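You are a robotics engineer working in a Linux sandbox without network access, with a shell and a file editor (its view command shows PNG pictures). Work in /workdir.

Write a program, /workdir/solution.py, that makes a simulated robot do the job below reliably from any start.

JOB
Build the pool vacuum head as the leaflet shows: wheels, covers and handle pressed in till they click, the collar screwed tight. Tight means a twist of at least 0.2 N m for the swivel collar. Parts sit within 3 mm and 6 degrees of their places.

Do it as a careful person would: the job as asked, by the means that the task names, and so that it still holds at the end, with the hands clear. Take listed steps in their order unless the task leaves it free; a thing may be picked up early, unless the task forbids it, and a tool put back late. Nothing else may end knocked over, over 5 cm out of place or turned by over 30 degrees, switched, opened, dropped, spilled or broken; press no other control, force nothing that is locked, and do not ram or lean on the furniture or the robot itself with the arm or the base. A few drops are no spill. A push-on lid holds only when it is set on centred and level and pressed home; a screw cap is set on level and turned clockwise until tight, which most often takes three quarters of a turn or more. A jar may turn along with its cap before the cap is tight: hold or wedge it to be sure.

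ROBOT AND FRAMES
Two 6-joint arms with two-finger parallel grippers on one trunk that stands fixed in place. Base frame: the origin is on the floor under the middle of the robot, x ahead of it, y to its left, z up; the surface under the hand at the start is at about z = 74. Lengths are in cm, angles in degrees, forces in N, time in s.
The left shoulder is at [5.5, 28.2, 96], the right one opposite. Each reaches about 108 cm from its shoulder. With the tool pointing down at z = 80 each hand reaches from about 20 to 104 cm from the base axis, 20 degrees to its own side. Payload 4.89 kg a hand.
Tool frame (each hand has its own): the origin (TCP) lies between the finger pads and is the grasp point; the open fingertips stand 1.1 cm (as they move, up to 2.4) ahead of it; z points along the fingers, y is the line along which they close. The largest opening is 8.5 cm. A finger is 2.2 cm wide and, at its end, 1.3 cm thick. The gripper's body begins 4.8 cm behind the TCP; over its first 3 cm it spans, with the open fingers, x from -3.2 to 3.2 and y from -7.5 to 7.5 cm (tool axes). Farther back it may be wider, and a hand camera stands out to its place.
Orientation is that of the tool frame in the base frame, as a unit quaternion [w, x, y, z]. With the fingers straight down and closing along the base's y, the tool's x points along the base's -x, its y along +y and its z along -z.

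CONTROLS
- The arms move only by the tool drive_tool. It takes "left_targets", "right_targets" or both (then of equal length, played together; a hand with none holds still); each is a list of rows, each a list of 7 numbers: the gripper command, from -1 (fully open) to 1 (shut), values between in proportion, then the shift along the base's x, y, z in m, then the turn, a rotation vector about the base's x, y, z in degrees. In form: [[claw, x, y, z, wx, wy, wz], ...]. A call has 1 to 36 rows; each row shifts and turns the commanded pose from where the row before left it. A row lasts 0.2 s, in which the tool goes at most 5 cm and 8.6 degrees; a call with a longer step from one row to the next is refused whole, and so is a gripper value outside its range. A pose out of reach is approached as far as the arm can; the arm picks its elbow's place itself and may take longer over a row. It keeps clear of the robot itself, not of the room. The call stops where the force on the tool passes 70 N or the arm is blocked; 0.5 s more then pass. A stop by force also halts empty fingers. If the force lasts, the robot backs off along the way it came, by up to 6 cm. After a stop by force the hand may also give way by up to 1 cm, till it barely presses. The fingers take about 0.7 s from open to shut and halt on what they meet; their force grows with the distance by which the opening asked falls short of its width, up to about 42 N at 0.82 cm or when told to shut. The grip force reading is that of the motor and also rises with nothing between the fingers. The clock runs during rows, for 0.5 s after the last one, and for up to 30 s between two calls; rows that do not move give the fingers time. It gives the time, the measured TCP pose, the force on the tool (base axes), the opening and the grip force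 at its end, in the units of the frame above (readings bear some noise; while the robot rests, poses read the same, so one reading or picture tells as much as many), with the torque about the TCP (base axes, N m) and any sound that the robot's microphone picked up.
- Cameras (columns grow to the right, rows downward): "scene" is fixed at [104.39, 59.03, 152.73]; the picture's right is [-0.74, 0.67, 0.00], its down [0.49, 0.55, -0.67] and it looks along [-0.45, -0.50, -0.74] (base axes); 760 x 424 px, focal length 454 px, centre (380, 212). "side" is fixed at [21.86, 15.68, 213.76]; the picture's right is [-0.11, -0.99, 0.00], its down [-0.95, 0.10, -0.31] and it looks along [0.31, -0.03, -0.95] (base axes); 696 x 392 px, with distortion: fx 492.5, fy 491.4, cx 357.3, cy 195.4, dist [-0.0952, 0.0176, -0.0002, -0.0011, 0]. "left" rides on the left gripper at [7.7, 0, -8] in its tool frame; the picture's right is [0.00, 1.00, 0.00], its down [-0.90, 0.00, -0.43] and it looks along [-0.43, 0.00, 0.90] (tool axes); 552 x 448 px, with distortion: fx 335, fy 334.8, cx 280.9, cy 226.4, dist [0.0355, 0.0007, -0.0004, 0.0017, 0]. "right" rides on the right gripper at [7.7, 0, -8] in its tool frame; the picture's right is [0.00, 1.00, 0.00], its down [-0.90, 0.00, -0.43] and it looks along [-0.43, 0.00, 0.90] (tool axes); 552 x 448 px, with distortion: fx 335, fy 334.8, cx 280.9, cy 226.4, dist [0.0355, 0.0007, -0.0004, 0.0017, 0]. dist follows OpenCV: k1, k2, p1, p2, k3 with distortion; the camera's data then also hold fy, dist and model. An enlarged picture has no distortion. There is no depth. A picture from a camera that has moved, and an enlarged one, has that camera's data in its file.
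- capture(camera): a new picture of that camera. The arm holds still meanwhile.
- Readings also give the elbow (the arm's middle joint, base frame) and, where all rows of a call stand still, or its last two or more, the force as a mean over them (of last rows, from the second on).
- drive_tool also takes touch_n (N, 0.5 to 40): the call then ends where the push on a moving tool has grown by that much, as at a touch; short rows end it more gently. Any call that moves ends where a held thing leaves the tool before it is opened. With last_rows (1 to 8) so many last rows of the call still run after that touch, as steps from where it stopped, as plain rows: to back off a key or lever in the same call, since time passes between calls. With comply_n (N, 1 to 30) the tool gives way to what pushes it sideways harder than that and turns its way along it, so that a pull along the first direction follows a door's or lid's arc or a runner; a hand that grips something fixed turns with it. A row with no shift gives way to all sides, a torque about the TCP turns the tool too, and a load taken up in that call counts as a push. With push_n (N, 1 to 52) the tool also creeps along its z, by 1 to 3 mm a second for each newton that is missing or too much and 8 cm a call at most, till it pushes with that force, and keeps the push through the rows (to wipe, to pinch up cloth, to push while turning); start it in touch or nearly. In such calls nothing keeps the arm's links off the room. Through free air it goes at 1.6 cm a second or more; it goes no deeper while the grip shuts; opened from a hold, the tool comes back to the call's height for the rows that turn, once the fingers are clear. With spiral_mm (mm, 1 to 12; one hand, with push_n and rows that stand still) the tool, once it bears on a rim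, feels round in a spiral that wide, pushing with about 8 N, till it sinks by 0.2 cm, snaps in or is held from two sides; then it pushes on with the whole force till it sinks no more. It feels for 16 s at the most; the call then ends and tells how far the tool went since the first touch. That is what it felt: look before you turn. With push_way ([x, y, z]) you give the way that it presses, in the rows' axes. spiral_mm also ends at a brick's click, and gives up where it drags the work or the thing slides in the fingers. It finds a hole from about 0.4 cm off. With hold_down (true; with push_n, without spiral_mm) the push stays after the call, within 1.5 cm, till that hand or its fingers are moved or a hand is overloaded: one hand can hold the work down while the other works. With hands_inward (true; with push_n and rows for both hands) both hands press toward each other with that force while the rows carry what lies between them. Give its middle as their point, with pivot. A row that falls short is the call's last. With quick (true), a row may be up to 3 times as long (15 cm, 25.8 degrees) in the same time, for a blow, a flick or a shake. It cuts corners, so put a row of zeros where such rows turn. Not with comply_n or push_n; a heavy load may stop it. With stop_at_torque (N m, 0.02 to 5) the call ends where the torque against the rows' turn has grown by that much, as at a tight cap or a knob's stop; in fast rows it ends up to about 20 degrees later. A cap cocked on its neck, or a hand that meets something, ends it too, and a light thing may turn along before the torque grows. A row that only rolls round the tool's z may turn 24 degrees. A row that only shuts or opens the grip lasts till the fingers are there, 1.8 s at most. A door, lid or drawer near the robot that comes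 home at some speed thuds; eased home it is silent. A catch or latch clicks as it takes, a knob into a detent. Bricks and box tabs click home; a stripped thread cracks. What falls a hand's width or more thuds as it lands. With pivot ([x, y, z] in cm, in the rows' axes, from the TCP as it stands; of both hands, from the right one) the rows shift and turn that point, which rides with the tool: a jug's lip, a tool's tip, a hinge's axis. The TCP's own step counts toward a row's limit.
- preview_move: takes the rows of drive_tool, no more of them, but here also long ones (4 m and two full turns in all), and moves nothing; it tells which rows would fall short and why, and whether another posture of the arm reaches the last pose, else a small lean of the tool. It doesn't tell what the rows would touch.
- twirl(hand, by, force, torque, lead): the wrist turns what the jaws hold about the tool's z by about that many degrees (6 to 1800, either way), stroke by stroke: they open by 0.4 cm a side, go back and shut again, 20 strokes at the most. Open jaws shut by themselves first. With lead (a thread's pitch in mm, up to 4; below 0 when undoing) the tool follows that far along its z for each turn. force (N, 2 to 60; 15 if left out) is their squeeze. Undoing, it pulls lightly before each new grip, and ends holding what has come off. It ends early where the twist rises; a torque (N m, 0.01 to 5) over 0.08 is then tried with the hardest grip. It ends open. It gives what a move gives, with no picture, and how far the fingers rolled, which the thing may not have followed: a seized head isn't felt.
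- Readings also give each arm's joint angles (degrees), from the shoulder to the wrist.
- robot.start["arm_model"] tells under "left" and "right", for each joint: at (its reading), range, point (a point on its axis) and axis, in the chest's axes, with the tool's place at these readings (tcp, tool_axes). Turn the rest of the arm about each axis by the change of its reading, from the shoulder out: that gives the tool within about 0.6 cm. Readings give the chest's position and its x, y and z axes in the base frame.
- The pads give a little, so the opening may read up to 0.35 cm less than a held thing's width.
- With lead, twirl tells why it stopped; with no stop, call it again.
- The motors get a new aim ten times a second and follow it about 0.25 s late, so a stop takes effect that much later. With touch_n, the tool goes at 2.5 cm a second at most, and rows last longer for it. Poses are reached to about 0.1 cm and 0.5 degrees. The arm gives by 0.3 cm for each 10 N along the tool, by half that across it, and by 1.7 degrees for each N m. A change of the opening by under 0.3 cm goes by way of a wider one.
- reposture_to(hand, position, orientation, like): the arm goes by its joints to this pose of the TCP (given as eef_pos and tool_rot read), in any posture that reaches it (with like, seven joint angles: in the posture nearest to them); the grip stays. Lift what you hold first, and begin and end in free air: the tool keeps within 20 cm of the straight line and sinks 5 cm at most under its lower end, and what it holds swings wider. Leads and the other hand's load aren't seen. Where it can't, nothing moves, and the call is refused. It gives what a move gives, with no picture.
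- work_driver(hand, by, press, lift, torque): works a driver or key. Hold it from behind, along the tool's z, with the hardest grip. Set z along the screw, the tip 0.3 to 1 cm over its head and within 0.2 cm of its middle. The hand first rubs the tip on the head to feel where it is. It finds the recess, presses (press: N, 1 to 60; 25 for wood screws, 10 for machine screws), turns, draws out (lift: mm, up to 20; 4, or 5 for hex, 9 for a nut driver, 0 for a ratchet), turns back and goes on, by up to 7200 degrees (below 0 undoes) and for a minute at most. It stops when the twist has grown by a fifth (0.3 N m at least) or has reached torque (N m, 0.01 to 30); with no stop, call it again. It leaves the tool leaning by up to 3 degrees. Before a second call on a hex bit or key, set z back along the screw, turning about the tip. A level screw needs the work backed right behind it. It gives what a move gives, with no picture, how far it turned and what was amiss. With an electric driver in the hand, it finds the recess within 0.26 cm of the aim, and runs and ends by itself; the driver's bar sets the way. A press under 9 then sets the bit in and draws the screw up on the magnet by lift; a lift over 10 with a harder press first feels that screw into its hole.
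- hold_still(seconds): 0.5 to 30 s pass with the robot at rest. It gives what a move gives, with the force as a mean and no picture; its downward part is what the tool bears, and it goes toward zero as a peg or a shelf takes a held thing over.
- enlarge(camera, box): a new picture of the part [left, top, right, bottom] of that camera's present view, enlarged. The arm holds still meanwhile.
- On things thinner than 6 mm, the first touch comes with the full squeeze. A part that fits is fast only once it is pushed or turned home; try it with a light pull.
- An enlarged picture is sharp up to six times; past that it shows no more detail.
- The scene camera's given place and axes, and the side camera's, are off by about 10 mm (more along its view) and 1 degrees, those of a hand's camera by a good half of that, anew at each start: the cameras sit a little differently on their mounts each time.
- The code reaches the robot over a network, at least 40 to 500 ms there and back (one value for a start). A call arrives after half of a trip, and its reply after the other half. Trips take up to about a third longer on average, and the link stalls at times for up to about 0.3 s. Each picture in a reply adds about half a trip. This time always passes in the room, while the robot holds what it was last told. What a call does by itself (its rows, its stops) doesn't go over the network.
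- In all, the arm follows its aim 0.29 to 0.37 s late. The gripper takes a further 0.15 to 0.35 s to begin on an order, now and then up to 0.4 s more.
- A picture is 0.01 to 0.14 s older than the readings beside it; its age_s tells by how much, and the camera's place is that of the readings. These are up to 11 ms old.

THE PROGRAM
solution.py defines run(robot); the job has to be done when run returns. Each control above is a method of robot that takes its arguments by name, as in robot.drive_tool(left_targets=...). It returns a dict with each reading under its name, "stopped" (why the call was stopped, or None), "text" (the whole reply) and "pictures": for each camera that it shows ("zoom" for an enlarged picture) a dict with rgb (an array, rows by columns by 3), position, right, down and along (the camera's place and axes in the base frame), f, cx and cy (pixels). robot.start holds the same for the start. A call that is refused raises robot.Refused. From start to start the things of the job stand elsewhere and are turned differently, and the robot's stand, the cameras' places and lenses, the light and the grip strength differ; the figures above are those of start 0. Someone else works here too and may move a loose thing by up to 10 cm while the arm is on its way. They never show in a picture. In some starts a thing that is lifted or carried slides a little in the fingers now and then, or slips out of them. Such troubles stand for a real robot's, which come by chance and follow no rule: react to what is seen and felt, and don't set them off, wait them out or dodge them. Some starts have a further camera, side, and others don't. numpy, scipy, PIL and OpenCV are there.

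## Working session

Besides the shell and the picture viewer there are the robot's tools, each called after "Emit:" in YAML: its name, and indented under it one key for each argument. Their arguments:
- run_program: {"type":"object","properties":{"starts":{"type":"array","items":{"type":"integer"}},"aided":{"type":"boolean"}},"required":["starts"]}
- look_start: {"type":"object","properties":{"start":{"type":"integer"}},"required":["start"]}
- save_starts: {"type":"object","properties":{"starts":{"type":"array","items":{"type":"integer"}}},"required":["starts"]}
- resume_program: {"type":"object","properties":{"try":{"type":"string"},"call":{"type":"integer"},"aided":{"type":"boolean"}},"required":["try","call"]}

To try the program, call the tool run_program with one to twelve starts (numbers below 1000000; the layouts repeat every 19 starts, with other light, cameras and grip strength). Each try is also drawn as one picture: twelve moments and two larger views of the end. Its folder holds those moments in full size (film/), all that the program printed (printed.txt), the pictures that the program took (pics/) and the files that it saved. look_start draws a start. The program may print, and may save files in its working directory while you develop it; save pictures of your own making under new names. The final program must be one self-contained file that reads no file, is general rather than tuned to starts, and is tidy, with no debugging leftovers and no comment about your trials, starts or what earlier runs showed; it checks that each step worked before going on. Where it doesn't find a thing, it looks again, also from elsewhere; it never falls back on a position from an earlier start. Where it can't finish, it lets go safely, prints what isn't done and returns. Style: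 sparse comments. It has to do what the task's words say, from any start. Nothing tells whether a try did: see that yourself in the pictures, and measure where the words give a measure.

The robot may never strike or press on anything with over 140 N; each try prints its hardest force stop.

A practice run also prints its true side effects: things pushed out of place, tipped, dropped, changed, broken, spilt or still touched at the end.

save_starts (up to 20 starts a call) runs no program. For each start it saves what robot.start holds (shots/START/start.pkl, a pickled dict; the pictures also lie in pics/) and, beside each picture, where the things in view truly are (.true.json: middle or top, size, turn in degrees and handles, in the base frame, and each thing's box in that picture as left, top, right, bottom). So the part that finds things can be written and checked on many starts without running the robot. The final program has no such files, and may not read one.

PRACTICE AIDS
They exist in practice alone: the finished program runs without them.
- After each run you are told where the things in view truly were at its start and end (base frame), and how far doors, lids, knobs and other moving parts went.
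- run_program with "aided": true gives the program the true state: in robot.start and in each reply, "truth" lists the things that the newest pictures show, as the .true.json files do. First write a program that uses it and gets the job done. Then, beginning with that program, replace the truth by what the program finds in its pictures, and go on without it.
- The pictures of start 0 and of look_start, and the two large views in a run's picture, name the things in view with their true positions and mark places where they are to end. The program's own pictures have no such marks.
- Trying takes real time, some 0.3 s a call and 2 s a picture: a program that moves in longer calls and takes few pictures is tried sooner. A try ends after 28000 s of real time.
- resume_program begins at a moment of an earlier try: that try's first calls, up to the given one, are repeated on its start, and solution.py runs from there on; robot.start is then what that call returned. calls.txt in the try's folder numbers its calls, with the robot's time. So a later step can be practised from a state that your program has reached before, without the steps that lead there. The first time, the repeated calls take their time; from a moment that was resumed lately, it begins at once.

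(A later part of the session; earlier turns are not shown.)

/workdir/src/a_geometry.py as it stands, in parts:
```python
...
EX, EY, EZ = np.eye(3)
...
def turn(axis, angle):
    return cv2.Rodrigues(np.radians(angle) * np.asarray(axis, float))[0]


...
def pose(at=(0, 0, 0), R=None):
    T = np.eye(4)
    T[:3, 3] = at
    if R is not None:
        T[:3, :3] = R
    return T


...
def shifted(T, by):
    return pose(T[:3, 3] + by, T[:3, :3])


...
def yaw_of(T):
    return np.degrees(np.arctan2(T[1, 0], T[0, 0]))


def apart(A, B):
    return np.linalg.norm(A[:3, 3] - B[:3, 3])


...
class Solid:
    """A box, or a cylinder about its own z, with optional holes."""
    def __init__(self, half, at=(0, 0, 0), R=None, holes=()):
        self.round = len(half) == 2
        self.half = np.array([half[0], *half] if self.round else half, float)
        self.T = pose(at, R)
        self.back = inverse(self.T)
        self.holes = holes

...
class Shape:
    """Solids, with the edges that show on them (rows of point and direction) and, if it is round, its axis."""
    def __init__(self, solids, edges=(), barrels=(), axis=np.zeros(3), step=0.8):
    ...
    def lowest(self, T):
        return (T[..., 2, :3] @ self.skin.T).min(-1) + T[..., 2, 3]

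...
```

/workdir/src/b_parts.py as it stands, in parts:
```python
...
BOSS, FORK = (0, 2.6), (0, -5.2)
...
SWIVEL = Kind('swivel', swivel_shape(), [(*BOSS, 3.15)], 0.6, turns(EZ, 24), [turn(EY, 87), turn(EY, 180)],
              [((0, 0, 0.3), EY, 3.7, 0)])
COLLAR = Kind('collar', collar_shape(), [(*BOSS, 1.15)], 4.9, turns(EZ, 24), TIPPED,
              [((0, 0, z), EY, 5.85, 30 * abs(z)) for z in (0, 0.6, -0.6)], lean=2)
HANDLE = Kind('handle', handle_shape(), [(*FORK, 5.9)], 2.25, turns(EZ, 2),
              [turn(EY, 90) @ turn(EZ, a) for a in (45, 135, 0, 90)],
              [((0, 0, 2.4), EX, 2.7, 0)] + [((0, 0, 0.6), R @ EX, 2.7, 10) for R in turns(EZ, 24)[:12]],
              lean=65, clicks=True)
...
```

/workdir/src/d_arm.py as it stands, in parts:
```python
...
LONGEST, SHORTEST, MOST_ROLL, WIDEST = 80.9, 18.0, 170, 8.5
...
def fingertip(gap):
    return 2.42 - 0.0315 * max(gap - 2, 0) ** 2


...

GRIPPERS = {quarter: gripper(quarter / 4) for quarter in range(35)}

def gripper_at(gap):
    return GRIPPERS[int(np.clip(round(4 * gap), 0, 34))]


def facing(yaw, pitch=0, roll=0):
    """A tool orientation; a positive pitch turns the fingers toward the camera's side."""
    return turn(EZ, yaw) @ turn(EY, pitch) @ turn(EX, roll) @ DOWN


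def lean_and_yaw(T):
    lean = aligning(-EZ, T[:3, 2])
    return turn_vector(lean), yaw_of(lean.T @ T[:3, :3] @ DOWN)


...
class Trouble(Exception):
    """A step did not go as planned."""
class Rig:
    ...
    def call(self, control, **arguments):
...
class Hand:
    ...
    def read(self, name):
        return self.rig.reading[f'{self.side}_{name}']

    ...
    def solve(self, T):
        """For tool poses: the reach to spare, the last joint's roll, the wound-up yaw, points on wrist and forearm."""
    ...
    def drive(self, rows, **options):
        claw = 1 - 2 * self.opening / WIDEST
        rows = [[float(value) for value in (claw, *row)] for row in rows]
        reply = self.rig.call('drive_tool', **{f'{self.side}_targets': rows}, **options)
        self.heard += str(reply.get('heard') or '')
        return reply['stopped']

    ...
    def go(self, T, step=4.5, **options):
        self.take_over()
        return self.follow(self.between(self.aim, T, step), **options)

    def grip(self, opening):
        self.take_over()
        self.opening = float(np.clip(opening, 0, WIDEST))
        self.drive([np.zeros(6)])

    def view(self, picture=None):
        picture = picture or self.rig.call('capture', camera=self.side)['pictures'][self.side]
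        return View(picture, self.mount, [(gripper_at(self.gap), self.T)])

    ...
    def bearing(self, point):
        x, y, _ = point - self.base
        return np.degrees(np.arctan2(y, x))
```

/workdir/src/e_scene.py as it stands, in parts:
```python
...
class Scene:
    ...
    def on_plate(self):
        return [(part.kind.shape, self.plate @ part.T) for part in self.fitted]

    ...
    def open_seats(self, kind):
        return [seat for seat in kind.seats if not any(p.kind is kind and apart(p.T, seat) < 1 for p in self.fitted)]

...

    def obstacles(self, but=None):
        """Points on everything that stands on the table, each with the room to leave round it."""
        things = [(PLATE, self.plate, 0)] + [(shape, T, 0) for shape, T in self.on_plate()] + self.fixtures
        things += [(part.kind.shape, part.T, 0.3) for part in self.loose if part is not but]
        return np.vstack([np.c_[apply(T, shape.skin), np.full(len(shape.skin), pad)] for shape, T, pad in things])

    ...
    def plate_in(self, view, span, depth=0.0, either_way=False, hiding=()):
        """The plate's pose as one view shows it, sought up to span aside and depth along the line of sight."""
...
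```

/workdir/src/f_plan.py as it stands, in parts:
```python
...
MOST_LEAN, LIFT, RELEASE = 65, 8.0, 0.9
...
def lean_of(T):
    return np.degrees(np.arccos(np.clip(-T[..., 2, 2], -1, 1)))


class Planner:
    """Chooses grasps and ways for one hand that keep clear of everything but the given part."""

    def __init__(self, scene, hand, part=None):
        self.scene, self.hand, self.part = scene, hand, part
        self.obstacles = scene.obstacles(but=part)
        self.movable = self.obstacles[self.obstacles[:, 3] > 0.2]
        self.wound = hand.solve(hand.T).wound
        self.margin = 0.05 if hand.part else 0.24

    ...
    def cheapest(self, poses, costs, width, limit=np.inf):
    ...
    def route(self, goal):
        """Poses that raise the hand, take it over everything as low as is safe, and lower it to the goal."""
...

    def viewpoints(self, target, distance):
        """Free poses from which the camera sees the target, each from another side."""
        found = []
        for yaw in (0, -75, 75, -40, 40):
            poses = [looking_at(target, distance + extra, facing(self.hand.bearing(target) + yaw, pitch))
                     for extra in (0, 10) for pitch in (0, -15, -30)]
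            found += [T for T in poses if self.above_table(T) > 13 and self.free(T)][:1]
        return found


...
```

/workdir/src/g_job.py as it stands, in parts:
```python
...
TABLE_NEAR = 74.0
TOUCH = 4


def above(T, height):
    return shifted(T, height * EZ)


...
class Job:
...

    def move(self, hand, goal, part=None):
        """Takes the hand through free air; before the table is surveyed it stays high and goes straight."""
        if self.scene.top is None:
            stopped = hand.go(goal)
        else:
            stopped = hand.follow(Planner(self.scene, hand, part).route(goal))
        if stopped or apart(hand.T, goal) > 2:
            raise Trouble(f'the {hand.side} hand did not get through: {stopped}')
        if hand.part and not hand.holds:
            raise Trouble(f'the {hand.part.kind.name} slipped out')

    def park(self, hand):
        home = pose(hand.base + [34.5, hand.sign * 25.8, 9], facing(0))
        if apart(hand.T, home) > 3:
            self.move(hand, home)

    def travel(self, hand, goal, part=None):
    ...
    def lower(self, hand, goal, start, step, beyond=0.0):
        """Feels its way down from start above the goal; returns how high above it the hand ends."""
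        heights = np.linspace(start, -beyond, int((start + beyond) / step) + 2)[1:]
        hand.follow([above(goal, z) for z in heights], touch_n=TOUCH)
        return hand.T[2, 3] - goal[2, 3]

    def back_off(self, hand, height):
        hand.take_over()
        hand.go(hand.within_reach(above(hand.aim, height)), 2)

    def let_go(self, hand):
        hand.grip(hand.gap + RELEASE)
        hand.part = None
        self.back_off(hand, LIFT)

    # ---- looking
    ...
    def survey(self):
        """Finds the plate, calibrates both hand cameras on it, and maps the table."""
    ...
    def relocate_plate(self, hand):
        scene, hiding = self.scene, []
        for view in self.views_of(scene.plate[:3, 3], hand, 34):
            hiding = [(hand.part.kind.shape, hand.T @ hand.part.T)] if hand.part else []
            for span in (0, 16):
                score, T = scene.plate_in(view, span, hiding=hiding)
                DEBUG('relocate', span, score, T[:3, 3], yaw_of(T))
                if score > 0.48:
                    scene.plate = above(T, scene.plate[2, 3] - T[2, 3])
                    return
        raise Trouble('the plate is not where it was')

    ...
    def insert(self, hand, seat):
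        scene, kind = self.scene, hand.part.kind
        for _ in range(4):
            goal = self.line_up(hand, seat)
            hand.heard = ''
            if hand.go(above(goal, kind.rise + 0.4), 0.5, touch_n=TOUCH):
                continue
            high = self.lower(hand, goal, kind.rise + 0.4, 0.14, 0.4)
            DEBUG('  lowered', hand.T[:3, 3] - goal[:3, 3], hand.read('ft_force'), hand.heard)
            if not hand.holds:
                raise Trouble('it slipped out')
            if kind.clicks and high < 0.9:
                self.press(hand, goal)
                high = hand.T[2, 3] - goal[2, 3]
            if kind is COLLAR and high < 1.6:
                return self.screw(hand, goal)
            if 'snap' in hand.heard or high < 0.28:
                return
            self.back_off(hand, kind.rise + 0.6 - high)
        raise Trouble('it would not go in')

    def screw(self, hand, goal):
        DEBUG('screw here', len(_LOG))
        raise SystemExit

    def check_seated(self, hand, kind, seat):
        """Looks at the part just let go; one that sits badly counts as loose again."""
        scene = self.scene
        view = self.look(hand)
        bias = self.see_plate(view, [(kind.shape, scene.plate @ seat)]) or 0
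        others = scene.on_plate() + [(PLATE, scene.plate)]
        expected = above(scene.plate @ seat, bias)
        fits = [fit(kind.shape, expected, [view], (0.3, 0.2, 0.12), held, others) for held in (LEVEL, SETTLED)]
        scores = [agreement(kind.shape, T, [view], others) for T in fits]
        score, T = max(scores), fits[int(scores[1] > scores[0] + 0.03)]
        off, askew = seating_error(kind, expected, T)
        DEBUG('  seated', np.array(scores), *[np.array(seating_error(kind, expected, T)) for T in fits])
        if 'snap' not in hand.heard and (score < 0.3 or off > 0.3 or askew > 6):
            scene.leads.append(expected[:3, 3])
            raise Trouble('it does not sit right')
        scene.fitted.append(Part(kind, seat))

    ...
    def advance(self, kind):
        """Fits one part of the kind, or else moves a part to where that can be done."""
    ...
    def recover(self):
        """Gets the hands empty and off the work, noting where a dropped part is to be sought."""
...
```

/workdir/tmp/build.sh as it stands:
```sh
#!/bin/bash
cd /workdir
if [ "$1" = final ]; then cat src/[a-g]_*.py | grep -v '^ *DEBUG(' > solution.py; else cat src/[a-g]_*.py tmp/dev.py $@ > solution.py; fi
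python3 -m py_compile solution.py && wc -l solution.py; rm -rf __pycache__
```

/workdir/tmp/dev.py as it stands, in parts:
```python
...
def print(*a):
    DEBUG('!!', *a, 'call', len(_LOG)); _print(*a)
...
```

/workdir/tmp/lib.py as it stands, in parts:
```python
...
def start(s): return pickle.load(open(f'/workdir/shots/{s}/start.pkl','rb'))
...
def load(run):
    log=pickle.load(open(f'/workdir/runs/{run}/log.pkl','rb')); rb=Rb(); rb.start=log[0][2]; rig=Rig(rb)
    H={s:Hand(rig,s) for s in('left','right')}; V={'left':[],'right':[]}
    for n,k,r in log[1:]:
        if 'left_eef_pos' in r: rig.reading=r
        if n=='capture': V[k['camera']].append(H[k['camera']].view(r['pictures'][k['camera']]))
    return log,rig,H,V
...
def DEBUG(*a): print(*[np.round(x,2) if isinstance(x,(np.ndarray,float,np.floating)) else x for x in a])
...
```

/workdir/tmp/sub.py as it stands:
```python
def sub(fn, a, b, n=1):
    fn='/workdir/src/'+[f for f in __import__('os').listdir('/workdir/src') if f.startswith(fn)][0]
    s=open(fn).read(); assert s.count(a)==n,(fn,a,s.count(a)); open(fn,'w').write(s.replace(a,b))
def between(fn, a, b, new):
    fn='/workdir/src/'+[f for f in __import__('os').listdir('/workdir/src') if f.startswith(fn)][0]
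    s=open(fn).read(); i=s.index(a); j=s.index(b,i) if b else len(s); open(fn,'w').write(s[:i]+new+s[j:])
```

```bash
cd /workdir && python3 - <<'EOF'
exec(open('tmp/sub.py').read())
sub('b',"[(*BOSS, 1.15)], 4.9,","[(*BOSS, 1.3)], 4.75,")
sub('f','''    def __init__(self, scene, hand, part=None):
        self.scene, self.hand, self.part = scene, hand, part
        self.obstacles = scene.obstacles(but=part)
''','''    def __init__(self, scene, hand, part=None, beside=()):
        self.scene, self.hand, self.part = scene, hand, part
        self.obstacles = scene.obstacles(but=part, beside=beside)
''')
sub('e','''    def obstacles(self, but=None):''','''    def obstacles(self, but=None, beside=()):''')
sub('e','''for shape, T in self.on_plate()] + self.fixtures
''','''for shape, T in self.on_plate()] + [*self.fixtures, *beside]
''')
sub('f','''    def viewpoints(self''','''    def rest_on_plate(self):
        """A tool pose with the shut fingertips on this hand's end of the plate, leaning away from the middle."""
        plate, poses, costs = self.scene.plate, [], []
        end = np.sign(plate[:3, 0] @ (self.hand.base - plate[:3, 3]))
        for lean, spin in itertools.product((25, 35, 15, 45), range(0, 360, 90)):
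            T = plate @ pose((end * 14.5, 0, 0), facing(0, end * lean) @ turn(EZ, spin))
            T = shifted(T, -fingertip(0) * T[:3, 2])
            poses.append(shifted(T, (plate[2, 3] + 0.5 - gripper_at(0).lowest(T)) * EZ))
            costs.append(abs(lean - 27) - 0.4 * lean)
        _, k = self.cheapest(np.array(poses), self.costs(np.array(poses)) + costs, 0)
        return None if k is None else shifted(poses[k], -0.5 * EZ)

    def viewpoints(self''')
sub('d','''GRIPPERS = {''','''TWIRLING = Shape([Solid((7.8, 2), (*BOSS, 8)), Solid((11, 3.5), (*BOSS, 12)), Solid((7, 12), (*BOSS, 26))], step=2)
GRIPPERS = {''')
sub('d','''    def view(self, picture=None):''','''    def twirl(self, **options):
        reply = self.rig.call('twirl', hand=self.side, **options)
        self.rig.mover, self.aim, self.opening = self, self.T, min(self.gap, WIDEST)
        self.heard += str(reply.get('heard') or '')
        DEBUG('  twirl', reply['stopped'], reply['fingers rolled'], self.heard, self.T[:3, 3], self.gap)
        return reply['stopped'], reply['fingers rolled']

    def view(self, picture=None):''')
sub('g','''    def move(self, hand, goal, part=None):''','''    def move(self, hand, goal, part=None, beside=()):''')
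sub('g','''Planner(self.scene, hand, part).route(goal))''','''Planner(self.scene, hand, part, beside).route(goal))''')
between('g','    def screw(self','    def check_seated','''    def screw(self, hand):
        """Turns the collar tight while the other hand keeps the plate from turning along."""
        other, beside = self.hands[hand is self.hands[0]], [(TWIRLING, self.scene.plate, 1.0)]
        rest = Planner(self.scene, other, beside=beside).rest_on_plate()
        if rest is None:
            raise Trouble('the other hand finds no hold on the plate')
        other.opening = 0
        self.move(other, above(rest, 5), beside=beside)
        if not -0.5 < self.lower(other, rest, 5, 0.25, 0.8) < 0.5:
            raise Trouble('the other hand missed the plate')
        other.drive([np.zeros(6)] * 6, push_n=HOLD_DOWN, push_way=[0, 0, -1], hold_down=True)
        DEBUG('  holding', other.T[:3, 3] - rest[:3, 3], other.read('ft_force'), lean_of(rest))
        hand.part, rolled = None, 0
        for _ in range(3):
            stopped, turned_by = hand.twirl(by=1080, force=25, torque=TIGHT, lead=PITCH * (rolled < 800))
            rolled += turned_by
            DEBUG('  holding', other.T[:3, 3] - rest[:3, 3], other.read('ft_force'))
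            if stopped:
                break
        self.probe(hand)
        self.back_off(other, LIFT)
        self.move(other, self.home(other), beside=beside)
        if 'torque' not in str(stopped):
            raise Trouble(f'it did not come tight: {stopped}')

''')
sub('g','''            if kind is COLLAR and high < 1.6:
                return self.screw(hand, goal)
''','''            if kind is COLLAR and high < 1.0:
                return self.screw(hand)
''')
sub('g','''    def park(self, hand):
        home = pose(hand.base + [34.5, hand.sign * 25.8, 9], facing(0))
        if apart(hand.T, home) > 3:
            self.move(hand, home)
''','''    def home(self, hand):
        return pose(hand.base + [34.5, hand.sign * 25.8, 9], facing(0))

    def park(self, hand):
        if apart(hand.T, self.home(hand)) > 3:
            self.move(hand, self.home(hand))
''')
sub('g','''TOUCH = 4
''','''TOUCH, HOLD_DOWN = 4, 15
TIGHT, PITCH = 0.4, 3.0
''')
sub('g','''        hand.grip(hand.gap + RELEASE)
        hand.part = None
        self.back_off(hand, LIFT)
''','''        hand.grip(hand.width + RELEASE)
        hand.part = None
        self.back_off(hand, LIFT)
''')
sub('g','''            for span in (0, 16):
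                score, T = scene.plate_in(view, span, hiding=hiding)
                DEBUG('relocate', span, score, T[:3, 3], yaw_of(T))
                if score > 0.48:
                    scene.plate = above(T, scene.plate[2, 3] - T[2, 3])
                    return
''','''            score, T = scene.plate_in(view, 16, either_way=True, hiding=hiding)
            DEBUG('relocate', score, T[:3, 3], yaw_of(T))
            if score > 0.48:
                scene.plate = above(T, scene.plate[2, 3] - T[2, 3])
                return
''')
sub('g','''            if hand.go(above(goal, kind.rise + 0.4), 0.5, touch_n=TOUCH):
                continue
''','''            if hand.go(above(goal, kind.rise + 0.4), 0.5, touch_n=TOUCH):
                DEBUG('  early touch', hand.T[:3, 3] - goal[:3, 3])
                continue
''')
sub('g',"if 'snap' in hand.heard or high < 0.28:","if 'snap' in hand.heard or (high < 0.25 and not kind.clicks):")
EOF
cat > tmp/ex7.py <<'EOF'
def layout(robot):
    import json
    c = [t['centre'] for t in robot.start['truth'] if t['name'].endswith('plate')][0]
    ps = [[t['centre'] for t in json.load(open(f'/workdir/shots/{s}/pics/000_scene.true.json'))['things'] if t['name'].endswith('plate')][0] for s in range(19)]
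    return int(np.argmin(np.linalg.norm(np.array(ps) - c, axis=1)))
def build(self):
    self.survey()
    for kind in (SWIVEL, COLLAR, HANDLE):
        for _ in range(3):
            if self.scene.open_seats(kind):
                try: self.advance(kind)
                except Trouble as trouble:
                    print(f'{kind.name}: {trouble}'); self.recover()
Job.build = build
def rep(h, tag):
    r = h.rig.reading
    DEBUG(tag, 't', r['t'], h.T[:3, 3].round(2), 'yaw %.1f' % lean_and_yaw(h.T)[1], 'F', h.read('ft_force'), 'M', h.read('ft_torque'), 'gap', h.gap, r.get('heard') or '', (r['stopped'] or '')[:70])
def tr(h):
    r = h.rig.call('capture', camera=h.side)
    DEBUG('   truth', [(t['name'].split()[-1], t['centre'], t['yaw'], t['tilt']) for t in r['truth'] if t['name'].split()[-1] in ('collar', 'plate')])
def probe(self, h):
    n = layout(self.rig.robot); rep(h, 'probe'); tr(h); DEBUG('roll', h.solve(h.T).roll)
    h.go(pose(h.T[:3, 3], facing(h.bearing(h.T[:3, 3]) + 40))); h.grip(0); rep(h, 'shut')
    if n in (0, 1):
        for k in range(22):
            h.drive([[0, 0, 0, 0, 0, -2], np.zeros(6), np.zeros(6), np.zeros(6)]); rep(h, 'tighten')
            if abs(h.read('ft_torque')[2]) > (1.6 if n else 0.7): break
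    else:
        for k in range(10):
            h.drive([[0, 0, 0, 0, 0, 1.0 if k < 5 else 4], np.zeros(6), np.zeros(6), np.zeros(6)]); rep(h, 'undo')
    tr(h); h.aim = h.T; h.grip(6.8)
Job.probe = probe
EOF
tmp/build.sh tmp/ex7.py
```

```text
1649 solution.py
```

Emit:
run_program:
  starts: [0,1,2,7]
  aided: true

```text
start 0: the program ran to its end; ended at 240 s after 87 calls; force stops 0; side effects: none; picture: runs/011_start0/film.png
truly, at the start (base frame, cm): vacuum plate middle [55.0, 7.2, 75.8], turned -91.0 degrees; steel weight middle [79.5, -6.1, 74.9], turned 128.0 degrees; steel weight middle [71.0, -17.8, 74.9], turned -96.0 degrees; steel weight middle [81.4, -18.5, 74.9], turned 179.0 degrees; steel weight middle [65.9, -15.1, 74.9], turned 20.0 degrees; hose swivel middle [69.8, 22.4, 76.0], turned -139.0 degrees; vacuum wheel middle [77.8, 17.6, 76.0], turned 165.0 degrees; vacuum wheel middle [49.7, 45.7, 76.0], turned 126.0 degrees; vacuum wheel middle [73.0, 2.4, 76.0], turned -178.0 degrees; vacuum wheel middle [86.5, 15.1, 76.0], turned -36.0 degrees; weight cover middle [61.3, -25.3, 75.1], turned 172.0 degrees; weight cover middle [69.5, -38.5, 75.1], turned -24.0 degrees; swivel collar middle [72.4, 9.7, 74.9], turned -71.0 degrees; pole handle middle [48.9, 29.2, 79.9], turned 121.0 degrees; parts holder middle [63.8, 36.0, 74.6], turned -90.0 degrees
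truly, at the end (base frame, cm): vacuum plate middle [55.1, 7.1, 75.8], turned -93.0 degrees; steel weight middle [79.5, -6.1, 74.9], turned 128.0 degrees; steel weight middle [71.0, -17.8, 74.9], turned -96.0 degrees; steel weight middle [81.4, -18.5, 74.9], turned 179.0 degrees; steel weight middle [65.9, -15.1, 74.9], turned 20.0 degrees; hose swivel middle [57.7, 7.0, 78.5], turned -142.0 degrees; vacuum wheel middle [77.8, 17.6, 76.0], turned 165.0 degrees; vacuum wheel middle [49.7, 45.7, 76.0], turned 126.0 degrees; vacuum wheel middle [73.0, 2.4, 76.0], turned -178.0 degrees; vacuum wheel middle [86.5, 15.1, 76.0], turned -36.0 degrees; weight cover middle [61.3, -25.3, 75.1], turned 172.0 degrees; weight cover middle [69.5, -38.5, 75.1], turned -24.0 degrees; swivel collar middle [57.7, 7.0, 76.7], turned 107.0 degrees; pole handle middle [49.9, 7.4, 81.3], turned 88.0 degrees
Not fitted: 4 x wheel, 4 x weight, 2 x cover
calls 88 cpu 28 wall 457 t 239.9

start 1: the program ran to its end; ended at 319 s after 126 calls; force stops 0; side effects: none; picture: runs/011_start1/film.png
truly, at the start (base frame, cm): vacuum plate middle [59.7, 7.8, 75.8], turned -90.0 degrees; steel weight middle [76.6, 0.4, 74.9], turned -7.0 degrees; steel weight middle [77.7, -14.1, 74.9], turned -174.0 degrees; steel weight middle [53.7, -13.5, 74.9], turned 39.0 degrees; steel weight middle [70.7, -13.7, 74.9], turned -101.0 degrees; hose swivel middle [73.7, 13.1, 76.0], turned 176.0 degrees; vacuum wheel middle [81.2, 16.1, 76.0], turned 158.0 degrees; vacuum wheel middle [48.7, 39.8, 76.0], turned 53.0 degrees; vacuum wheel middle [61.9, 52.5, 76.0], turned -171.0 degrees; vacuum wheel middle [85.0, 25.1, 76.0], turned -40.0 degrees; weight cover middle [83.2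, 7.4, 75.1], turned 81.0 degrees; weight cover middle [72.8, -6.3, 75.1], turned 18.0 degrees; swivel collar middle [69.5, -27.0, 74.9], turned -170.0 degrees; pole handle middle [74.4, 22.1, 79.9], turned 109.0 degrees; parts holder middle [63.8, 36.0, 74.6], turned -90.0 degrees
truly, at the end (base frame, cm): vacuum plate middle [59.2, 7.9, 75.8], turned -95.0 degrees; steel weight middle [76.6, 0.4, 74.9], turned -7.0 degrees; steel weight middle [77.7, -14.1, 74.9], turned -174.0 degrees; steel weight middle [53.7, -13.5, 74.9], turned 39.0 degrees; steel weight middle [70.7, -13.7, 74.9], turned -101.0 degrees; hose swivel middle [61.7, 7.7, 78.5], turned 175.0 degrees; vacuum wheel middle [81.2, 16.1, 76.0], turned 158.0 degrees; vacuum wheel middle [48.7, 39.8, 76.0], turned 53.0 degrees; vacuum wheel middle [61.9, 52.5, 76.0], turned -171.0 degrees; vacuum wheel middle [85.0, 25.1, 76.0], turned -40.0 degrees; weight cover middle [83.2, 7.4, 75.1], turned 81.0 degrees; weight cover middle [72.8, -6.3, 75.1], turned 18.0 degrees; swivel collar middle [61.7, 7.7, 76.7], turned 9.0 degrees; pole handle middle [54.0, 8.4, 81.3], turned 88.0 degrees
handle: the fingers met something on the way down
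Not fitted: 4 x wheel, 4 x weight, 2 x cover
calls 127 cpu 35 wall 584 t 319.2

start 2: the program ran to its end; ended at 297 s after 106 calls; force stops 0; side effects: none; picture: runs/011_start2/film.png
truly, at the start (base frame, cm): vacuum plate middle [73.9, -3.1, 75.8], turned -92.0 degrees; steel weight middle [70.7, -42.5, 74.9], turned 121.0 degrees; steel weight middle [62.3, -25.4, 74.9], turned 28.0 degrees; steel weight middle [87.2, -46.9, 74.9], turned -138.0 degrees; steel weight middle [70.2, -23.5, 74.9], turned -178.0 degrees; hose swivel middle [93.7, 0.4, 76.0], turned 13.0 degrees; vacuum wheel middle [79.9, 37.1, 76.0], turned -107.0 degrees; vacuum wheel middle [60.1, 21.9, 76.0], turned -51.0 degrees; vacuum wheel middle [87.3, -6.5, 76.0], turned 93.0 degrees; vacuum wheel middle [95.5, 12.5, 76.0], turned 16.0 degrees; weight cover middle [80.1, -31.2, 75.1], turned -139.0 degrees; weight cover middle [68.6, -34.9, 75.1], turned 4.0 degrees; swivel collar middle [90.5, -33.7, 74.9], turned 108.0 degrees; pole handle middle [72.2, 32.6, 79.9], turned -124.0 degrees; parts holder middle [78.8, 21.0, 74.6], turned -90.0 degrees
truly, at the end (base frame, cm): vacuum plate middle [73.3, -3.3, 75.8], turned -94.0 degrees; steel weight middle [70.7, -42.5, 74.9], turned 121.0 degrees; steel weight middle [62.3, -25.4, 74.9], turned 28.0 degrees; steel weight middle [87.2, -46.9, 74.9], turned -138.0 degrees; steel weight middle [70.2, -23.5, 74.9], turned -178.0 degrees; hose swivel middle [75.9, -3.4, 78.5], turned 10.0 degrees; vacuum wheel middle [79.9, 37.1, 76.0], turned -107.0 degrees; vacuum wheel middle [60.1, 21.9, 76.0], turned -51.0 degrees; vacuum wheel middle [87.3, -6.5, 76.0], turned 93.0 degrees; vacuum wheel middle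 [95.5, 12.5, 76.0], turned 16.0 degrees; weight cover middle [80.1, -31.2, 75.1], turned -139.0 degrees; weight cover middle [68.6, -34.9, 75.1], turned 4.0 degrees; swivel collar middle [75.8, -3.4, 76.7], turned -50.0 degrees; pole handle middle [68.1, -2.9, 81.3], turned -94.0 degrees
Not fitted: 4 x wheel, 4 x weight, 2 x cover
calls 107 cpu 33 wall 616 t 297.3

start 7: the program ran to its end; ended at 301 s after 106 calls; force stops 0; side effects: none; picture: runs/011_start7/film.png
truly, at the start (base frame, cm): vacuum plate middle [66.6, 10.8, 75.8], turned 78.0 degrees; steel weight middle [89.1, 6.9, 74.9], turned 168.0 degrees; steel weight middle [59.6, -16.9, 74.9], turned 8.0 degrees; steel weight middle [89.3, -11.5, 74.9], turned 82.0 degrees; steel weight middle [64.8, -26.8, 74.9], turned -68.0 degrees; hose swivel middle [94.0, 43.1, 76.0], turned -146.0 degrees; vacuum wheel middle [93.5, 27.7, 76.0], turned -146.0 degrees; vacuum wheel middle [92.5, 13.1, 76.0], turned 86.0 degrees; vacuum wheel middle [58.7, 40.1, 76.0], turned 180.0 degrees; vacuum wheel middle [85.2, 25.2, 76.0], turned 128.0 degrees; weight cover middle [82.9, -2.2, 75.1], turned -108.0 degrees; weight cover middle [71.4, -13.9, 75.1], turned -133.0 degrees; swivel collar middle [93.0, -0.9, 74.9], turned 100.0 degrees; pole handle middle [61.9, 47.2, 79.9], turned -66.0 degrees; parts holder middle [73.8, 36.0, 74.6], turned -90.0 degrees
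truly, at the end (base frame, cm): vacuum plate middle [66.8, 10.7, 75.8], turned 75.0 degrees; steel weight middle [89.1, 6.9, 74.9], turned 168.0 degrees; steel weight middle [59.6, -16.9, 74.9], turned 8.0 degrees; steel weight middle [89.3, -11.5, 74.9], turned 82.0 degrees; steel weight middle [64.8, -26.8, 74.9], turned -68.0 degrees; hose swivel middle [64.3, 11.3, 78.5], turned -146.0 degrees; vacuum wheel middle [93.5, 27.7, 76.0], turned -146.0 degrees; vacuum wheel middle [92.5, 13.1, 76.0], turned 86.0 degrees; vacuum wheel middle [58.7, 40.1, 76.0], turned 180.0 degrees; vacuum wheel middle [85.2, 25.2, 76.0], turned 128.0 degrees; weight cover middle [82.9, -2.2, 75.1], turned -108.0 degrees; weight cover middle [71.4, -13.9, 75.1], turned -133.0 degrees; swivel collar middle [64.3, 11.4, 76.7], turned -55.0 degrees; pole handle middle [71.8, 9.4, 81.3], turned -105.0 degrees
Not fitted: 4 x wheel, 4 x weight, 2 x cover
calls 107 cpu 32 wall 576 t 300.5
```

```bash
cd /workdir && for s in 0 1 2 7; do echo == $s; grep -v '^seed' runs/011_start$s/debug.txt | sed -n '/^collar/,$p' | grep -v '^shut\|refine\|  plate' | cut -c1-150 | head -42; done
```

```text
== 0
collar left [72.45  9.65 74.94] cost 4.92 lean 0.0 t 99.0 call 50
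  gap 5.88 [-0.02  0.03 -0.15]
  held [0.64 0.62 0.58] [-0.02 -0.01  0.    0.    0.    0.  ] [ 0.04 -0.01 -0.05 -0.    2.58  0.  ]
  lowered [-0.04  0.03  0.55] [0.6, 0.9, 0.7] 
  holding [ 0.05  0.1  -0.06] [-4.2, -1.2, 14.4] 25.0
  twirl the twist at the wrist rose to the torque asked for 899.0  [57.66  7.18 78.38] 7.26
  holding [ 0.1   0.07 -0.06] [-0.8, 0.5, 14.3]
probe t 195.6 [57.66  7.18 78.38] yaw -77.8 F [-0.2, 0.3, -0.3] M [0.04, 0.01, -0.03] gap 7.26  the twist at the wrist rose to the torque asked for
   truth [('plate', [55.1, 7.2, 75.8], -92.0, 0), ('collar', [57.7, 7.1, 76.7], 108.0, 0)]
roll 56.1
tighten t 202.3 [57.64  7.1  78.43] yaw 5.2 F [-1.0, -3.2, 1.8] M [0.04, 0.01, 0.52] gap 5.89  
tighten t 203.8 [57.77  7.09 78.41] yaw 4.5 F [4.3, -2.3, -0.2] M [0.02, -0.02, 1.22] gap 5.89  
   truth [('plate', [55.3, 7.2, 75.8], -93.0, 0), ('collar', [57.9, 7.1, 76.7], 107.0, 0)]
  seated [0.69 0.69] [0.04 0.  ] [0.05 1.01]
handle left [48.94 29.08 79.93] cost 0.5 lean 0.0 t 213.5 call 75
  gap 2.65 [-0.21  0.09 -0.04]
  held [0.52 0.51 0.56] [-0.08 -0.05  0.    0.    0.01  2.61] [-0.07 -0.04 -0.2  -0.13  0.3   0.01]
  lowered [-0.17 -0.05  0.18] [-1.1, 0.2, 1.7] snap
  seated [0.62 0.62] [0.05 0.87] [0.07 1.05]
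!! Not fitted: 4 x wheel, 4 x weight, 2 x cover call 88
== 1
collar right [ 69.34 -26.97  74.83] cost 4.01 lean 0.0 t 97.1 call 49
  gap 5.9 [-0.02 -0.07 -0.09]
  held [0.6  0.59 0.59] [-0.03  0.08  0.    0.    0.   -0.  ] [-0.01  0.08  0.01 -0.02  1.89  0.  ]
  lowered [0.05 0.04 0.53] [1.0, 0.4, 0.8] 
  holding [0.03 0.02 0.04] [-3.6, -0.6, 13.4] 25.0
  twirl the twist at the wrist rose to the torque asked for 905.0  [62.36  7.75 78.35] 7.26
  holding [ 0.22 -0.03  0.02] [0.5, 0.1, 14.0]
probe t 205.4 [62.36  7.75 78.35] yaw 23.8 F [-0.3, 0.8, -0.2] M [0.0, 0.01, 0.01] gap 7.26  the twist at the wrist rose to the torque asked for
   truth [('plate', [59.2, 7.8, 75.8], -97.0, 0), ('collar', [61.8, 7.5, 76.7], 8.0, 0)]
roll 7.45
tighten t 211.3 [62.26  7.73 78.38] yaw 81.1 F [-3.1, -2.9, 2.1] M [0.01, -0.03, 0.78] gap 5.89  
tighten t 212.8 [62.27  7.77 78.41] yaw 78.8 F [-6.0, -0.3, 2.2] M [-0.01, 0.02, 0.74] gap 5.89  
tighten t 214.4 [62.27  7.75 78.41] yaw 76.7 F [-2.4, 0.0, 0.0] M [-0.05, -0.01, 0.54] gap 5.89  
tighten t 215.9 [62.27  7.74 78.41] yaw 74.8 F [-2.9, -0.1, -0.3] M [0.0, 0.02, 0.53] gap 5.82  
tighten t 217.4 [62.29  7.77 78.41] yaw 72.9 F [-3.2, -1.6, 0.4] M [-0.02, 0.0, 0.67] gap 5.82  
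tighten t 218.9 [62.27  7.76 78.41] yaw 71.3 F [-3.3, -0.5, -0.5] M [0.07, 0.22, 0.94] gap 5.82  
tighten t 220.4 [62.27  7.75 78.41] yaw 69.8 F [-5.5, -0.1, 0.6] M [-0.02, 0.01, 1.12] gap 5.82  
tighten t 221.9 [62.29  7.79 78.39] yaw 67.7 F [-6.3, -1.8, 2.4] M [0.01, 0.17, 1.1] gap 5.87  
tighten t 223.4 [62.29  7.78 78.38] yaw 65.3 F [-2.8, -0.3, 1.7] M [-0.08, -0.05, 0.95] gap 5.87  
tighten t 224.9 [62.3   7.78 78.37] yaw 63.3 F [-3.2, 0.7, 1.1] M [-0.02, 0.0, 0.88] gap 5.87  
tighten t 226.4 [62.33  7.82 78.37] yaw 60.8 F [-3.7, -0.4, 2.5] M [-0.03, -0.03, 0.77] gap 5.87  
tighten t 228.0 [62.35  7.83 78.36] yaw 58.7 F [-3.5, 0.9, 1.6] M [0.0, 0.0, 0.56] gap 5.87  
tighten t 229.5 [62.33  7.81 78.37] yaw 56.6 F [0.0, -1.1, -0.2] M [0.03, 0.02, 0.51] gap 5.85  
tighten t 231.0 [62.32  7.81 78.37] yaw 54.8 F [-2.1, 0.9, -0.6] M [0.0, 0.0, 0.69] gap 5.85  
tighten t 232.5 [62.26  7.75 78.38] yaw 53.2 F [-2.9, 1.0, -0.4] M [0.02, 0.03, 0.88] gap 5.85  
tighten t 234.0 [62.22  7.75 78.37] yaw 51.6 F [-4.2, 1.8, 0.9] M [0.0, -0.01, 1.05] gap 5.85  
tighten t 235.5 [62.24  7.77 78.37] yaw 49.5 F [-5.1, 1.0, 0.1] M [-0.03, -0.03, 1.17] gap 5.89  
tighten t 237.0 [62.26  7.78 78.36] yaw 47.3 F [-3.9, 1.5, 0.0] M [0.05, 0.08, 0.98] gap 5.89  
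tighten t 238.5 [62.3   7.8  78.35] yaw 45.0 F [-4.5, 1.8, 0.5] M [-0.02, -0.01, 0.82] gap 5.89  
tighten t 240.0 [62.33  7.81 78.36] yaw 42.8 F [-2.4, 1.6, -0.1] M [0.0, -0.02, 0.76] gap 5.89  
tighten t 241.6 [62.39  7.83 78.34] yaw 41.0 F [-2.5, 1.3, -0.4] M [0.01, -0.02, 0.74] gap 5.89  
tighten t 243.1 [62.36  7.79 78.34] yaw 38.3 F [-3.1, 0.7, -0.3] M [0.04, 0.11, 0.48] gap 5.89  
   truth [('plate', [59.4, 7.8, 75.8], -96.0, 0), ('collar', [62.0, 7.5, 76.7], 8.0, 0)]
  seated [0.39 0.44] [0.14 0.  ] [0.06 5.23]
handle left [74.49 22.23 79.83] cost 3.44 lean 0.0 t 252.8 call 94
!! handle: the fingers met something on the way down call 99
handle left [74.35 22.1  79.83] cost 1.55 lean 0.0 t 278.8 call 106
  gap 2.66 [-0.03  0.09  0.15]
relocate 0.63 [59.32  7.87 75.34] -96.49
  held [0.65 0.63 0.34] [-0.07  0.03  0.    0.03 -0.02  8.57] [-0.15  0.03  0.1  -0.14  0.75  8.59]
  held [0.58 0.54 0.56] [-0.03 -0.04  0.    0.03 -0.01  4.61] [ 0.1  -0.01 -0.1  -0.14  0.19  0.02]
  lowered [-0.04  0.11  0.47] [-0.1, 0.4, 0.2] 
== 2
collar right [ 90.57 -33.76  74.9 ] cost 4.04 lean 0.0 t 123.9 call 60
  gap 5.85 [ 0.04  0.02 -0.01]
  held [0.6  0.57 0.57] [-0.02 -0.06 -0.    0.    0.   -0.  ] [ 0.02 -0.05 -0.05 -0.01  2.   -0.  ]
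  lowered [-0.07 -0.04  0.55] [0.1, 1.2, 0.6] 
  holding [-0.01  0.07 -0.02] [-1.9, 1.2, 15.3] 25.0
  twirl the twist at the wrist rose to the torque asked for 920.0  [76.37 -3.28 78.49] 7.29
  holding [ 0.11  0.08 -0.03] [0.6, 1.4, 16.4]
probe t 231.8 [76.37 -3.28 78.49] yaw 4.6 F [0.2, -0.1, 0.4] M [-0.01, -0.04, 0.01] gap 7.29  the twist at the wrist rose to the torque asked for
   truth [('plate', [73.1, -3.1, 75.8], -96.0, 0), ('collar', [75.7, -3.3, 76.7], -77.0, 0)]
roll 14.57
undo t 238.1 [76.29 -3.17 78.77] yaw 69.2 F [-4.0, 3.6, 6.4] M [0.11, 0.27, -0.41] gap 5.86  
undo t 239.7 [76.29 -3.17 78.77] yaw 70.0 F [-2.1, 5.0, 5.9] M [0.15, 0.15, -0.4] gap 5.86  
undo t 241.2 [76.29 -3.16 78.77] yaw 71.0 F [-2.2, 5.0, 5.5] M [0.16, 0.17, -0.39] gap 5.86  
undo t 242.7 [76.28 -3.16 78.76] yaw 72.3 F [-0.2, 2.2, 5.9] M [0.11, 0.2, -0.34] gap 5.86  
undo t 244.3 [76.27 -3.16 78.77] yaw 73.2 F [-0.7, 1.6, 5.3] M [0.04, 0.24, -0.37] gap 5.86  
undo t 245.8 [76.26 -3.16 78.77] yaw 77.5 F [-1.2, 4.0, 6.1] M [0.13, 0.19, -0.33] gap 5.86  
undo t 247.4 [76.24 -3.15 78.77] yaw 81.4 F [-1.9, 3.4, 5.0] M [0.11, 0.18, -0.29] gap 5.86  
undo t 248.9 [76.25 -3.15 78.77] yaw 85.4 F [-4.2, 3.2, 6.1] M [0.06, 0.14, -0.2] gap 5.86  
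undo t 250.4 [76.23 -3.15 78.77] yaw 89.7 F [-3.6, 3.3, 6.1] M [-0.01, 0.34, -0.16] gap 5.86  
undo t 252.0 [76.21 -3.15 78.78] yaw 93.9 F [-3.9, 3.4, 5.2] M [0.11, 0.37, -0.14] gap 5.86  
   truth [('plate', [73.6, -3.2, 75.8], -94.0, 0), ('collar', [76.2, -3.4, 76.7], -50.0, 0)]
  seated [0.63 0.64] [0.03 0.  ] [0.05 1.22]
handle left [72.18 32.38 79.89] cost 3.62 lean 0.0 t 262.4 call 93
  gap 2.67 [-0.11  0.03  0.23]
  held [0.63 0.64 0.63] [-0.07  0.06 -0.   -0.   -0.01 -1.28] [-0.09  0.05  0.17 -0.16  1.1  -1.28]
  lowered [-0.1   0.06 -0.22] [1.0, 0.2, -0.1] snap
  seated [0.67 0.71] [0.08 0.09] [0.07 0.39]
!! Not fitted: 4 x wheel, 4 x weight, 2 x cover call 107
== 7
collar left [87.7  49.78 74.94] cost 4.04 lean 0.0 t 132.2 call 61
  gap 5.87 [ 0.07 -0.01  0.09]
  held [0.64 0.61 0.61] [-0.02  0.04  0.   -0.    0.   -0.  ] [ 0.06  0.04 -0.06 -0.    1.94  0.  ]
  lowered [-0.02 -0.01  0.55] [0.0, -0.1, 0.2] 
  holding [-0.06 -0.06 -0.08] [-4.3, -0.5, 16.0] 25.0
  twirl the twist at the wrist rose to the torque asked for 882.0  [64.19 11.41 78.64] 7.32
  holding [-0.02 -0.14 -0.09] [-1.2, -2.8, 14.6]
probe t 239.1 [64.19 11.41 78.64] yaw -41.1 F [-0.1, -0.9, 0.2] M [-0.03, 0.01, -0.01] gap 7.32  the twist at the wrist rose to the torque asked for
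   truth [('plate', [67.0, 10.6, 75.8], 75.0, 0), ('collar', [64.5, 11.2, 76.7], -79.0, 0)]
roll 25.02
undo t 245.3 [64.21 11.32 78.7 ] yaw 12.5 F [1.8, -3.1, 1.5] M [0.04, 0.03, -0.37] gap 5.89  
undo t 246.9 [64.17 11.3  78.69] yaw 13.7 F [1.7, -2.4, 0.7] M [0.04, 0.04, -0.35] gap 5.89  
undo t 248.6 [64.17 11.3  78.69] yaw 14.6 F [-0.1, -4.5, 0.8] M [0.08, 0.01, -0.35] gap 5.89  
undo t 250.2 [64.17 11.3  78.69] yaw 15.4 F [0.0, -3.8, 1.4] M [0.07, 0.02, -0.39] gap 5.89  
undo t 251.8 [64.17 11.29 78.69] yaw 16.7 F [0.0, -4.8, 0.4] M [0.03, 0.07, -0.3] gap 5.89  
undo t 253.5 [64.18 11.28 78.69] yaw 20.8 F [0.4, -5.1, 2.0] M [0.05, 0.02, -0.31] gap 5.89  
undo t 255.1 [64.18 11.27 78.69] yaw 24.7 F [0.5, -4.2, 1.5] M [0.04, 0.06, -0.27] gap 5.89  
undo t 256.7 [64.19 11.26 78.7 ] yaw 28.8 F [-0.4, -3.2, 1.9] M [0.06, 0.02, -0.22] gap 5.89  
undo t 258.3 [64.19 11.26 78.68] yaw 32.8 F [-0.7, -4.1, 1.3] M [0.06, 0.04, -0.17] gap 5.89  
undo t 260.0 [64.2  11.25 78.68] yaw 36.8 F [0.3, -4.2, 1.3] M [0.05, 0.09, -0.07] gap 5.89  
   truth [('plate', [66.9, 10.7, 75.8], 75.0, 0), ('collar', [64.4, 11.4, 76.7], -54.0, 0)]
  seated [0.55 0.56] [0.04 0.  ] [0.05 1.  ]
handle left [61.93 47.15 79.93] cost 0.98 lean 0.0 t 270.6 call 94
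  gap 2.7 [0.09 0.08 0.12]
  held [0.6  0.61 0.61] [-0.07  0.04  0.    0.01 -0.    1.82] [-0.12  0.04  0.01 -0.17  0.77  0.03]
  lowered [ 0.11 -0.02  0.  ] [0.6, 1.1, 0.7] snap
  seated [0.65 0.64] [0.03 0.27] [0.05 0.66]
!! Not fitted: 4 x wheel, 4 x weight, 2 x cover call 107
```

```bash
cd /workdir && cat > tmp/calls.py <<'EOF'
import pickle,sys,numpy as np
run,a,b=sys.argv[1],int(sys.argv[2]),int(sys.argv[3])
log=pickle.load(open(f'/workdir/runs/{run}/log.pkl','rb'))
for i,(n,k,r) in list(enumerate(log))[a:b+1]:
    s='left' if 'left_targets' in k or k.get('hand')=='left' or k.get('camera')=='left' else 'right'
    if 'refused' in r: print(i,n,r); continue
    if 'left_eef_pos' not in r: print(i,n,k,[(t['name'].split()[-1],t['centre'],t['yaw'],t['tilt']) for t in r.get('truth') or [] if len(sys.argv)>4 and t['name'].split()[-1] in sys.argv[4]]); continue
    rows=np.array(k.get(s+'_targets',[[0]*7]))
    print(i,n[:5],s[0],len(rows),'claw %.2f'%rows[0,0],'d',(100*rows[:,1:4].sum(0)).round(1),{x:y for x,y in k.items() if 'targets' not in x} or '','t',r['t'],r[s+'_eef_pos'],'F',r[s+'_ft_force'],'gap',r[s+'_finger_gap'],r.get('heard') or '',(r['stopped'] or '')[:110])
EOF
python3 tmp/calls.py 011_start1 94 126 handle; sed -n '/^handle/,$p' runs/011_start1/debug.txt | cut -c1-170; ls runs/011_start1/pics | grep png | tail -12
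```

```text
94 drive r 18 claw -0.59 d [-22.  -75.6  18.5]  t 258.0 [40.4, -67.86, 104.98] F [0.1, -0.2, -0.1] gap 6.76  
95 drive l 13 claw -0.06 d [ 34.1 -45.5 -12.9]  t 262.3 [74.8, 22.1, 91.66] F [0.1, 0.4, 0.4] gap 4.48  
96 capture {'camera': 'left'} [('handle', [74.4, 22.1, 79.9], 109.0, 0)]
97 drive l 2 claw -0.06 d [-0.2 -0.1 -3. ]  t 264.6 [74.45, 22.04, 88.59] F [-1.1, -0.9, -0.4] gap 4.48  
98 drive l 13 claw -0.06 d [-0.   0.  -5.1] {'touch_n': 4} t 267.9 [74.11, 22.25, 83.8] F [0.6, -0.2, 0.3] gap 4.48  
99 drive l 4 claw -0.06 d [0. 0. 8.]  t 269.4 [74.28, 22.31, 91.54] F [0.1, 0.1, 0.5] gap 4.48  
100 drive l 5 claw -0.06 d [-4.1  1.1  0.6]  t 271.2 [70.23, 23.39, 92.2] F [-0.5, 0.8, -0.5] gap 4.48  
101 capture {'camera': 'left'} [('handle', [74.4, 22.1, 79.9], 109.0, 0)]
102 drive l 10 claw -0.06 d [ 4.3  3.1 -0. ]  t 274.1 [74.45, 26.55, 92.33] F [0.6, -0.1, 0.3] gap 4.48  
103 capture {'camera': 'left'} [('handle', [74.4, 22.1, 79.9], 109.0, 0)]
104 drive l 19 claw -0.06 d [-2.3 -8.1 -0. ]  t 278.8 [72.13, 18.34, 92.3] F [0.3, -0.4, 0.1] gap 4.48  
105 capture {'camera': 'left'} [('handle', [74.4, 22.1, 79.9], 109.0, 0)]
106 drive l 6 claw -0.06 d [ 2.2  3.7 -0.8]  t 284.6 [74.42, 22.17, 91.45] F [0.2, 0.1, 0.6] gap 4.48  
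107 capture {'camera': 'left'} [('handle', [74.4, 22.1, 79.9], 109.0, 0)]
108 drive l 2 claw -0.06 d [ 0.  -0.  -2.9]  t 286.0 [74.56, 22.12, 88.59] F [0.1, -0.2, -0.2] gap 4.48  
109 drive l 13 claw -0.06 d [-0.1  0.  -5.1] {'touch_n': 4} t 289.3 [74.43, 22.03, 83.56] F [-1.2, -0.3, 0.4] gap 4.48  
110 drive l 1 claw 1.00 d [0. 0. 0.]  t 291.3 [74.42, 22.03, 83.58] F [0.1, -0.7, 0.2] gap 2.66  
111 drive l 10 claw 1.00 d [-20.  -14.1   7.4]  t 294.1 [54.29, 7.9, 91.06] F [-0.6, 0.1, -0.7] gap 2.65  
112 capture {'camera': 'left'} [('handle', [54.3, 7.9, 87.4], 81.0, 0)]
113 drive l 4 claw 1.00 d [-0.6  3.7  7.1]  t 296.1 [53.76, 11.4, 98.02] F [-0.3, 0.4, 0.2] gap 2.65  
114 capture {'camera': 'left'} [('handle', [53.8, 11.4, 94.4], 49.0, 0)]
115 drive l 4 claw 1.00 d [ 0.3 -3.1 -7.2]  t 298.3 [54.31, 8.14, 90.75] F [-0.2, 0.8, -0.7] gap 2.65  
116 capture {'camera': 'left'} [('handle', [54.4, 8.1, 87.1], 75.0, 1)]
117 drive l 2 claw 1.00 d [-0.  0.  0.]  t 299.9 [54.18, 8.39, 90.85] F [0.1, 0.3, -0.8] gap 2.65  
118 capture {'camera': 'left'} [('handle', [54.2, 8.4, 87.2], 83.0, 1)]
119 drive l 7 claw 1.00 d [-0.1  0.1 -3.2] {'touch_n': 4} t 302.5 [53.94, 8.56, 87.64] F [0.6, -0.7, -0.9] gap 2.65  
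120 drive l 22 claw 1.00 d [ 0.  -0.  -3.1] {'touch_n': 4} t 307.0 [53.99, 8.54, 85.45] F [-0.1, 0.4, 0.2] gap 2.65  stopped in row 19 (left hand): the force on the tool changed by as much as was asked; the commanded pose now l
121 drive l 12 claw 1.00 d [ 0.   0.  -1.2] {'touch_n': 10} t 308.9 [54.02, 8.51, 85.44] F [0.1, 0.7, 1.1] gap 2.65  stopped in row 7 (left hand): the force on the tool changed by as much as was asked; the commanded pose now li
122 drive l 16 claw 1.00 d [ 0.   0.  -1.6] {'touch_n': 20} t 312.5 [54.08, 8.51, 84.95] F [-0.6, -0.2, -0.1] gap 2.67 snap stopped in row 15 (left hand): the force on the tool changed by as much as was asked; the commanded pose now l
123 drive l 1 claw 0.15 d [0. 0. 0.]  t 313.8 [53.98, 8.42, 84.97] F [-0.3, 0.3, 0.2] gap 3.62  
124 drive l 4 claw 0.15 d [0. 0. 8.]  t 315.3 [54.0, 8.45, 92.88] F [0.7, 0.8, -0.2] gap 3.62  
125 capture {'camera': 'left'} [('handle', [54.0, 8.4, 81.3], 88.0, 0)]
126 drive l 13 claw 0.15 d [-13.5  59.3  12.1]  t 319.2 [40.13, 67.8, 105.2] F [-0.5, -0.5, -0.9] gap 3.62  
handle left [74.49 22.23 79.83] cost 3.44 lean 0.0 t 252.8 call 94
  refine [0.66 0.66] [-0.08 -0.1 ] -9.94
!! handle: the fingers met something on the way down call 99
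seed [74.43 22.11] 3 [(0.61, 'handle'), (0.6, 'handle'), (0.57, 'handle'), (0.57, 'handle'), (0.1, 'handle'), (0.1, 'handle'), (0.09, 'handle'), (0.08, 'handle'), (0.08, 
handle left [74.35 22.1  79.83] cost 1.55 lean 0.0 t 278.8 call 106
  refine [0.66 0.66] [0.06 0.02] 4.81
  gap 2.66 [-0.03  0.09  0.15]
  plate 0.26 [-1.21  0.27  0.01] -2.1
relocate 0.63 [59.32  7.87 75.34] -96.49
  plate 0.63 [ 0.13 -0.05  0.07] 0.18
  held [0.65 0.63 0.34] [-0.07  0.03  0.    0.03 -0.02  8.57] [-0.15  0.03  0.1  -0.14  0.75  8.59]
  plate 0.64 [-0.11  0.04  0.01] -0.15
  held [0.58 0.54 0.56] [-0.03 -0.04  0.    0.03 -0.01  4.61] [ 0.1  -0.01 -0.1  -0.14  0.19  0.02]
  lowered [-0.04  0.11  0.47] [-0.1, 0.4, 0.2] 
  press 10 [-0.01  0.08  0.46] [0.1, 0.7, 1.1] 
  press 20 [ 0.05  0.08 -0.03] [-0.6, -0.2, -0.1] snap
  plate 0.67 [-0.27  0.16  0.02] 0.92
  seated [0.68 0.73] [0.05 3.06] [0.1  3.07]
!! Not fitted: 4 x wheel, 4 x weight, 2 x cover call 127
106_right.png
112_right.png
116_left.png
121_left.png
124_left.png
126_left.png
128_left.png
134_left.png
136_left.png
138_left.png
140_left.png
148_left.png
```

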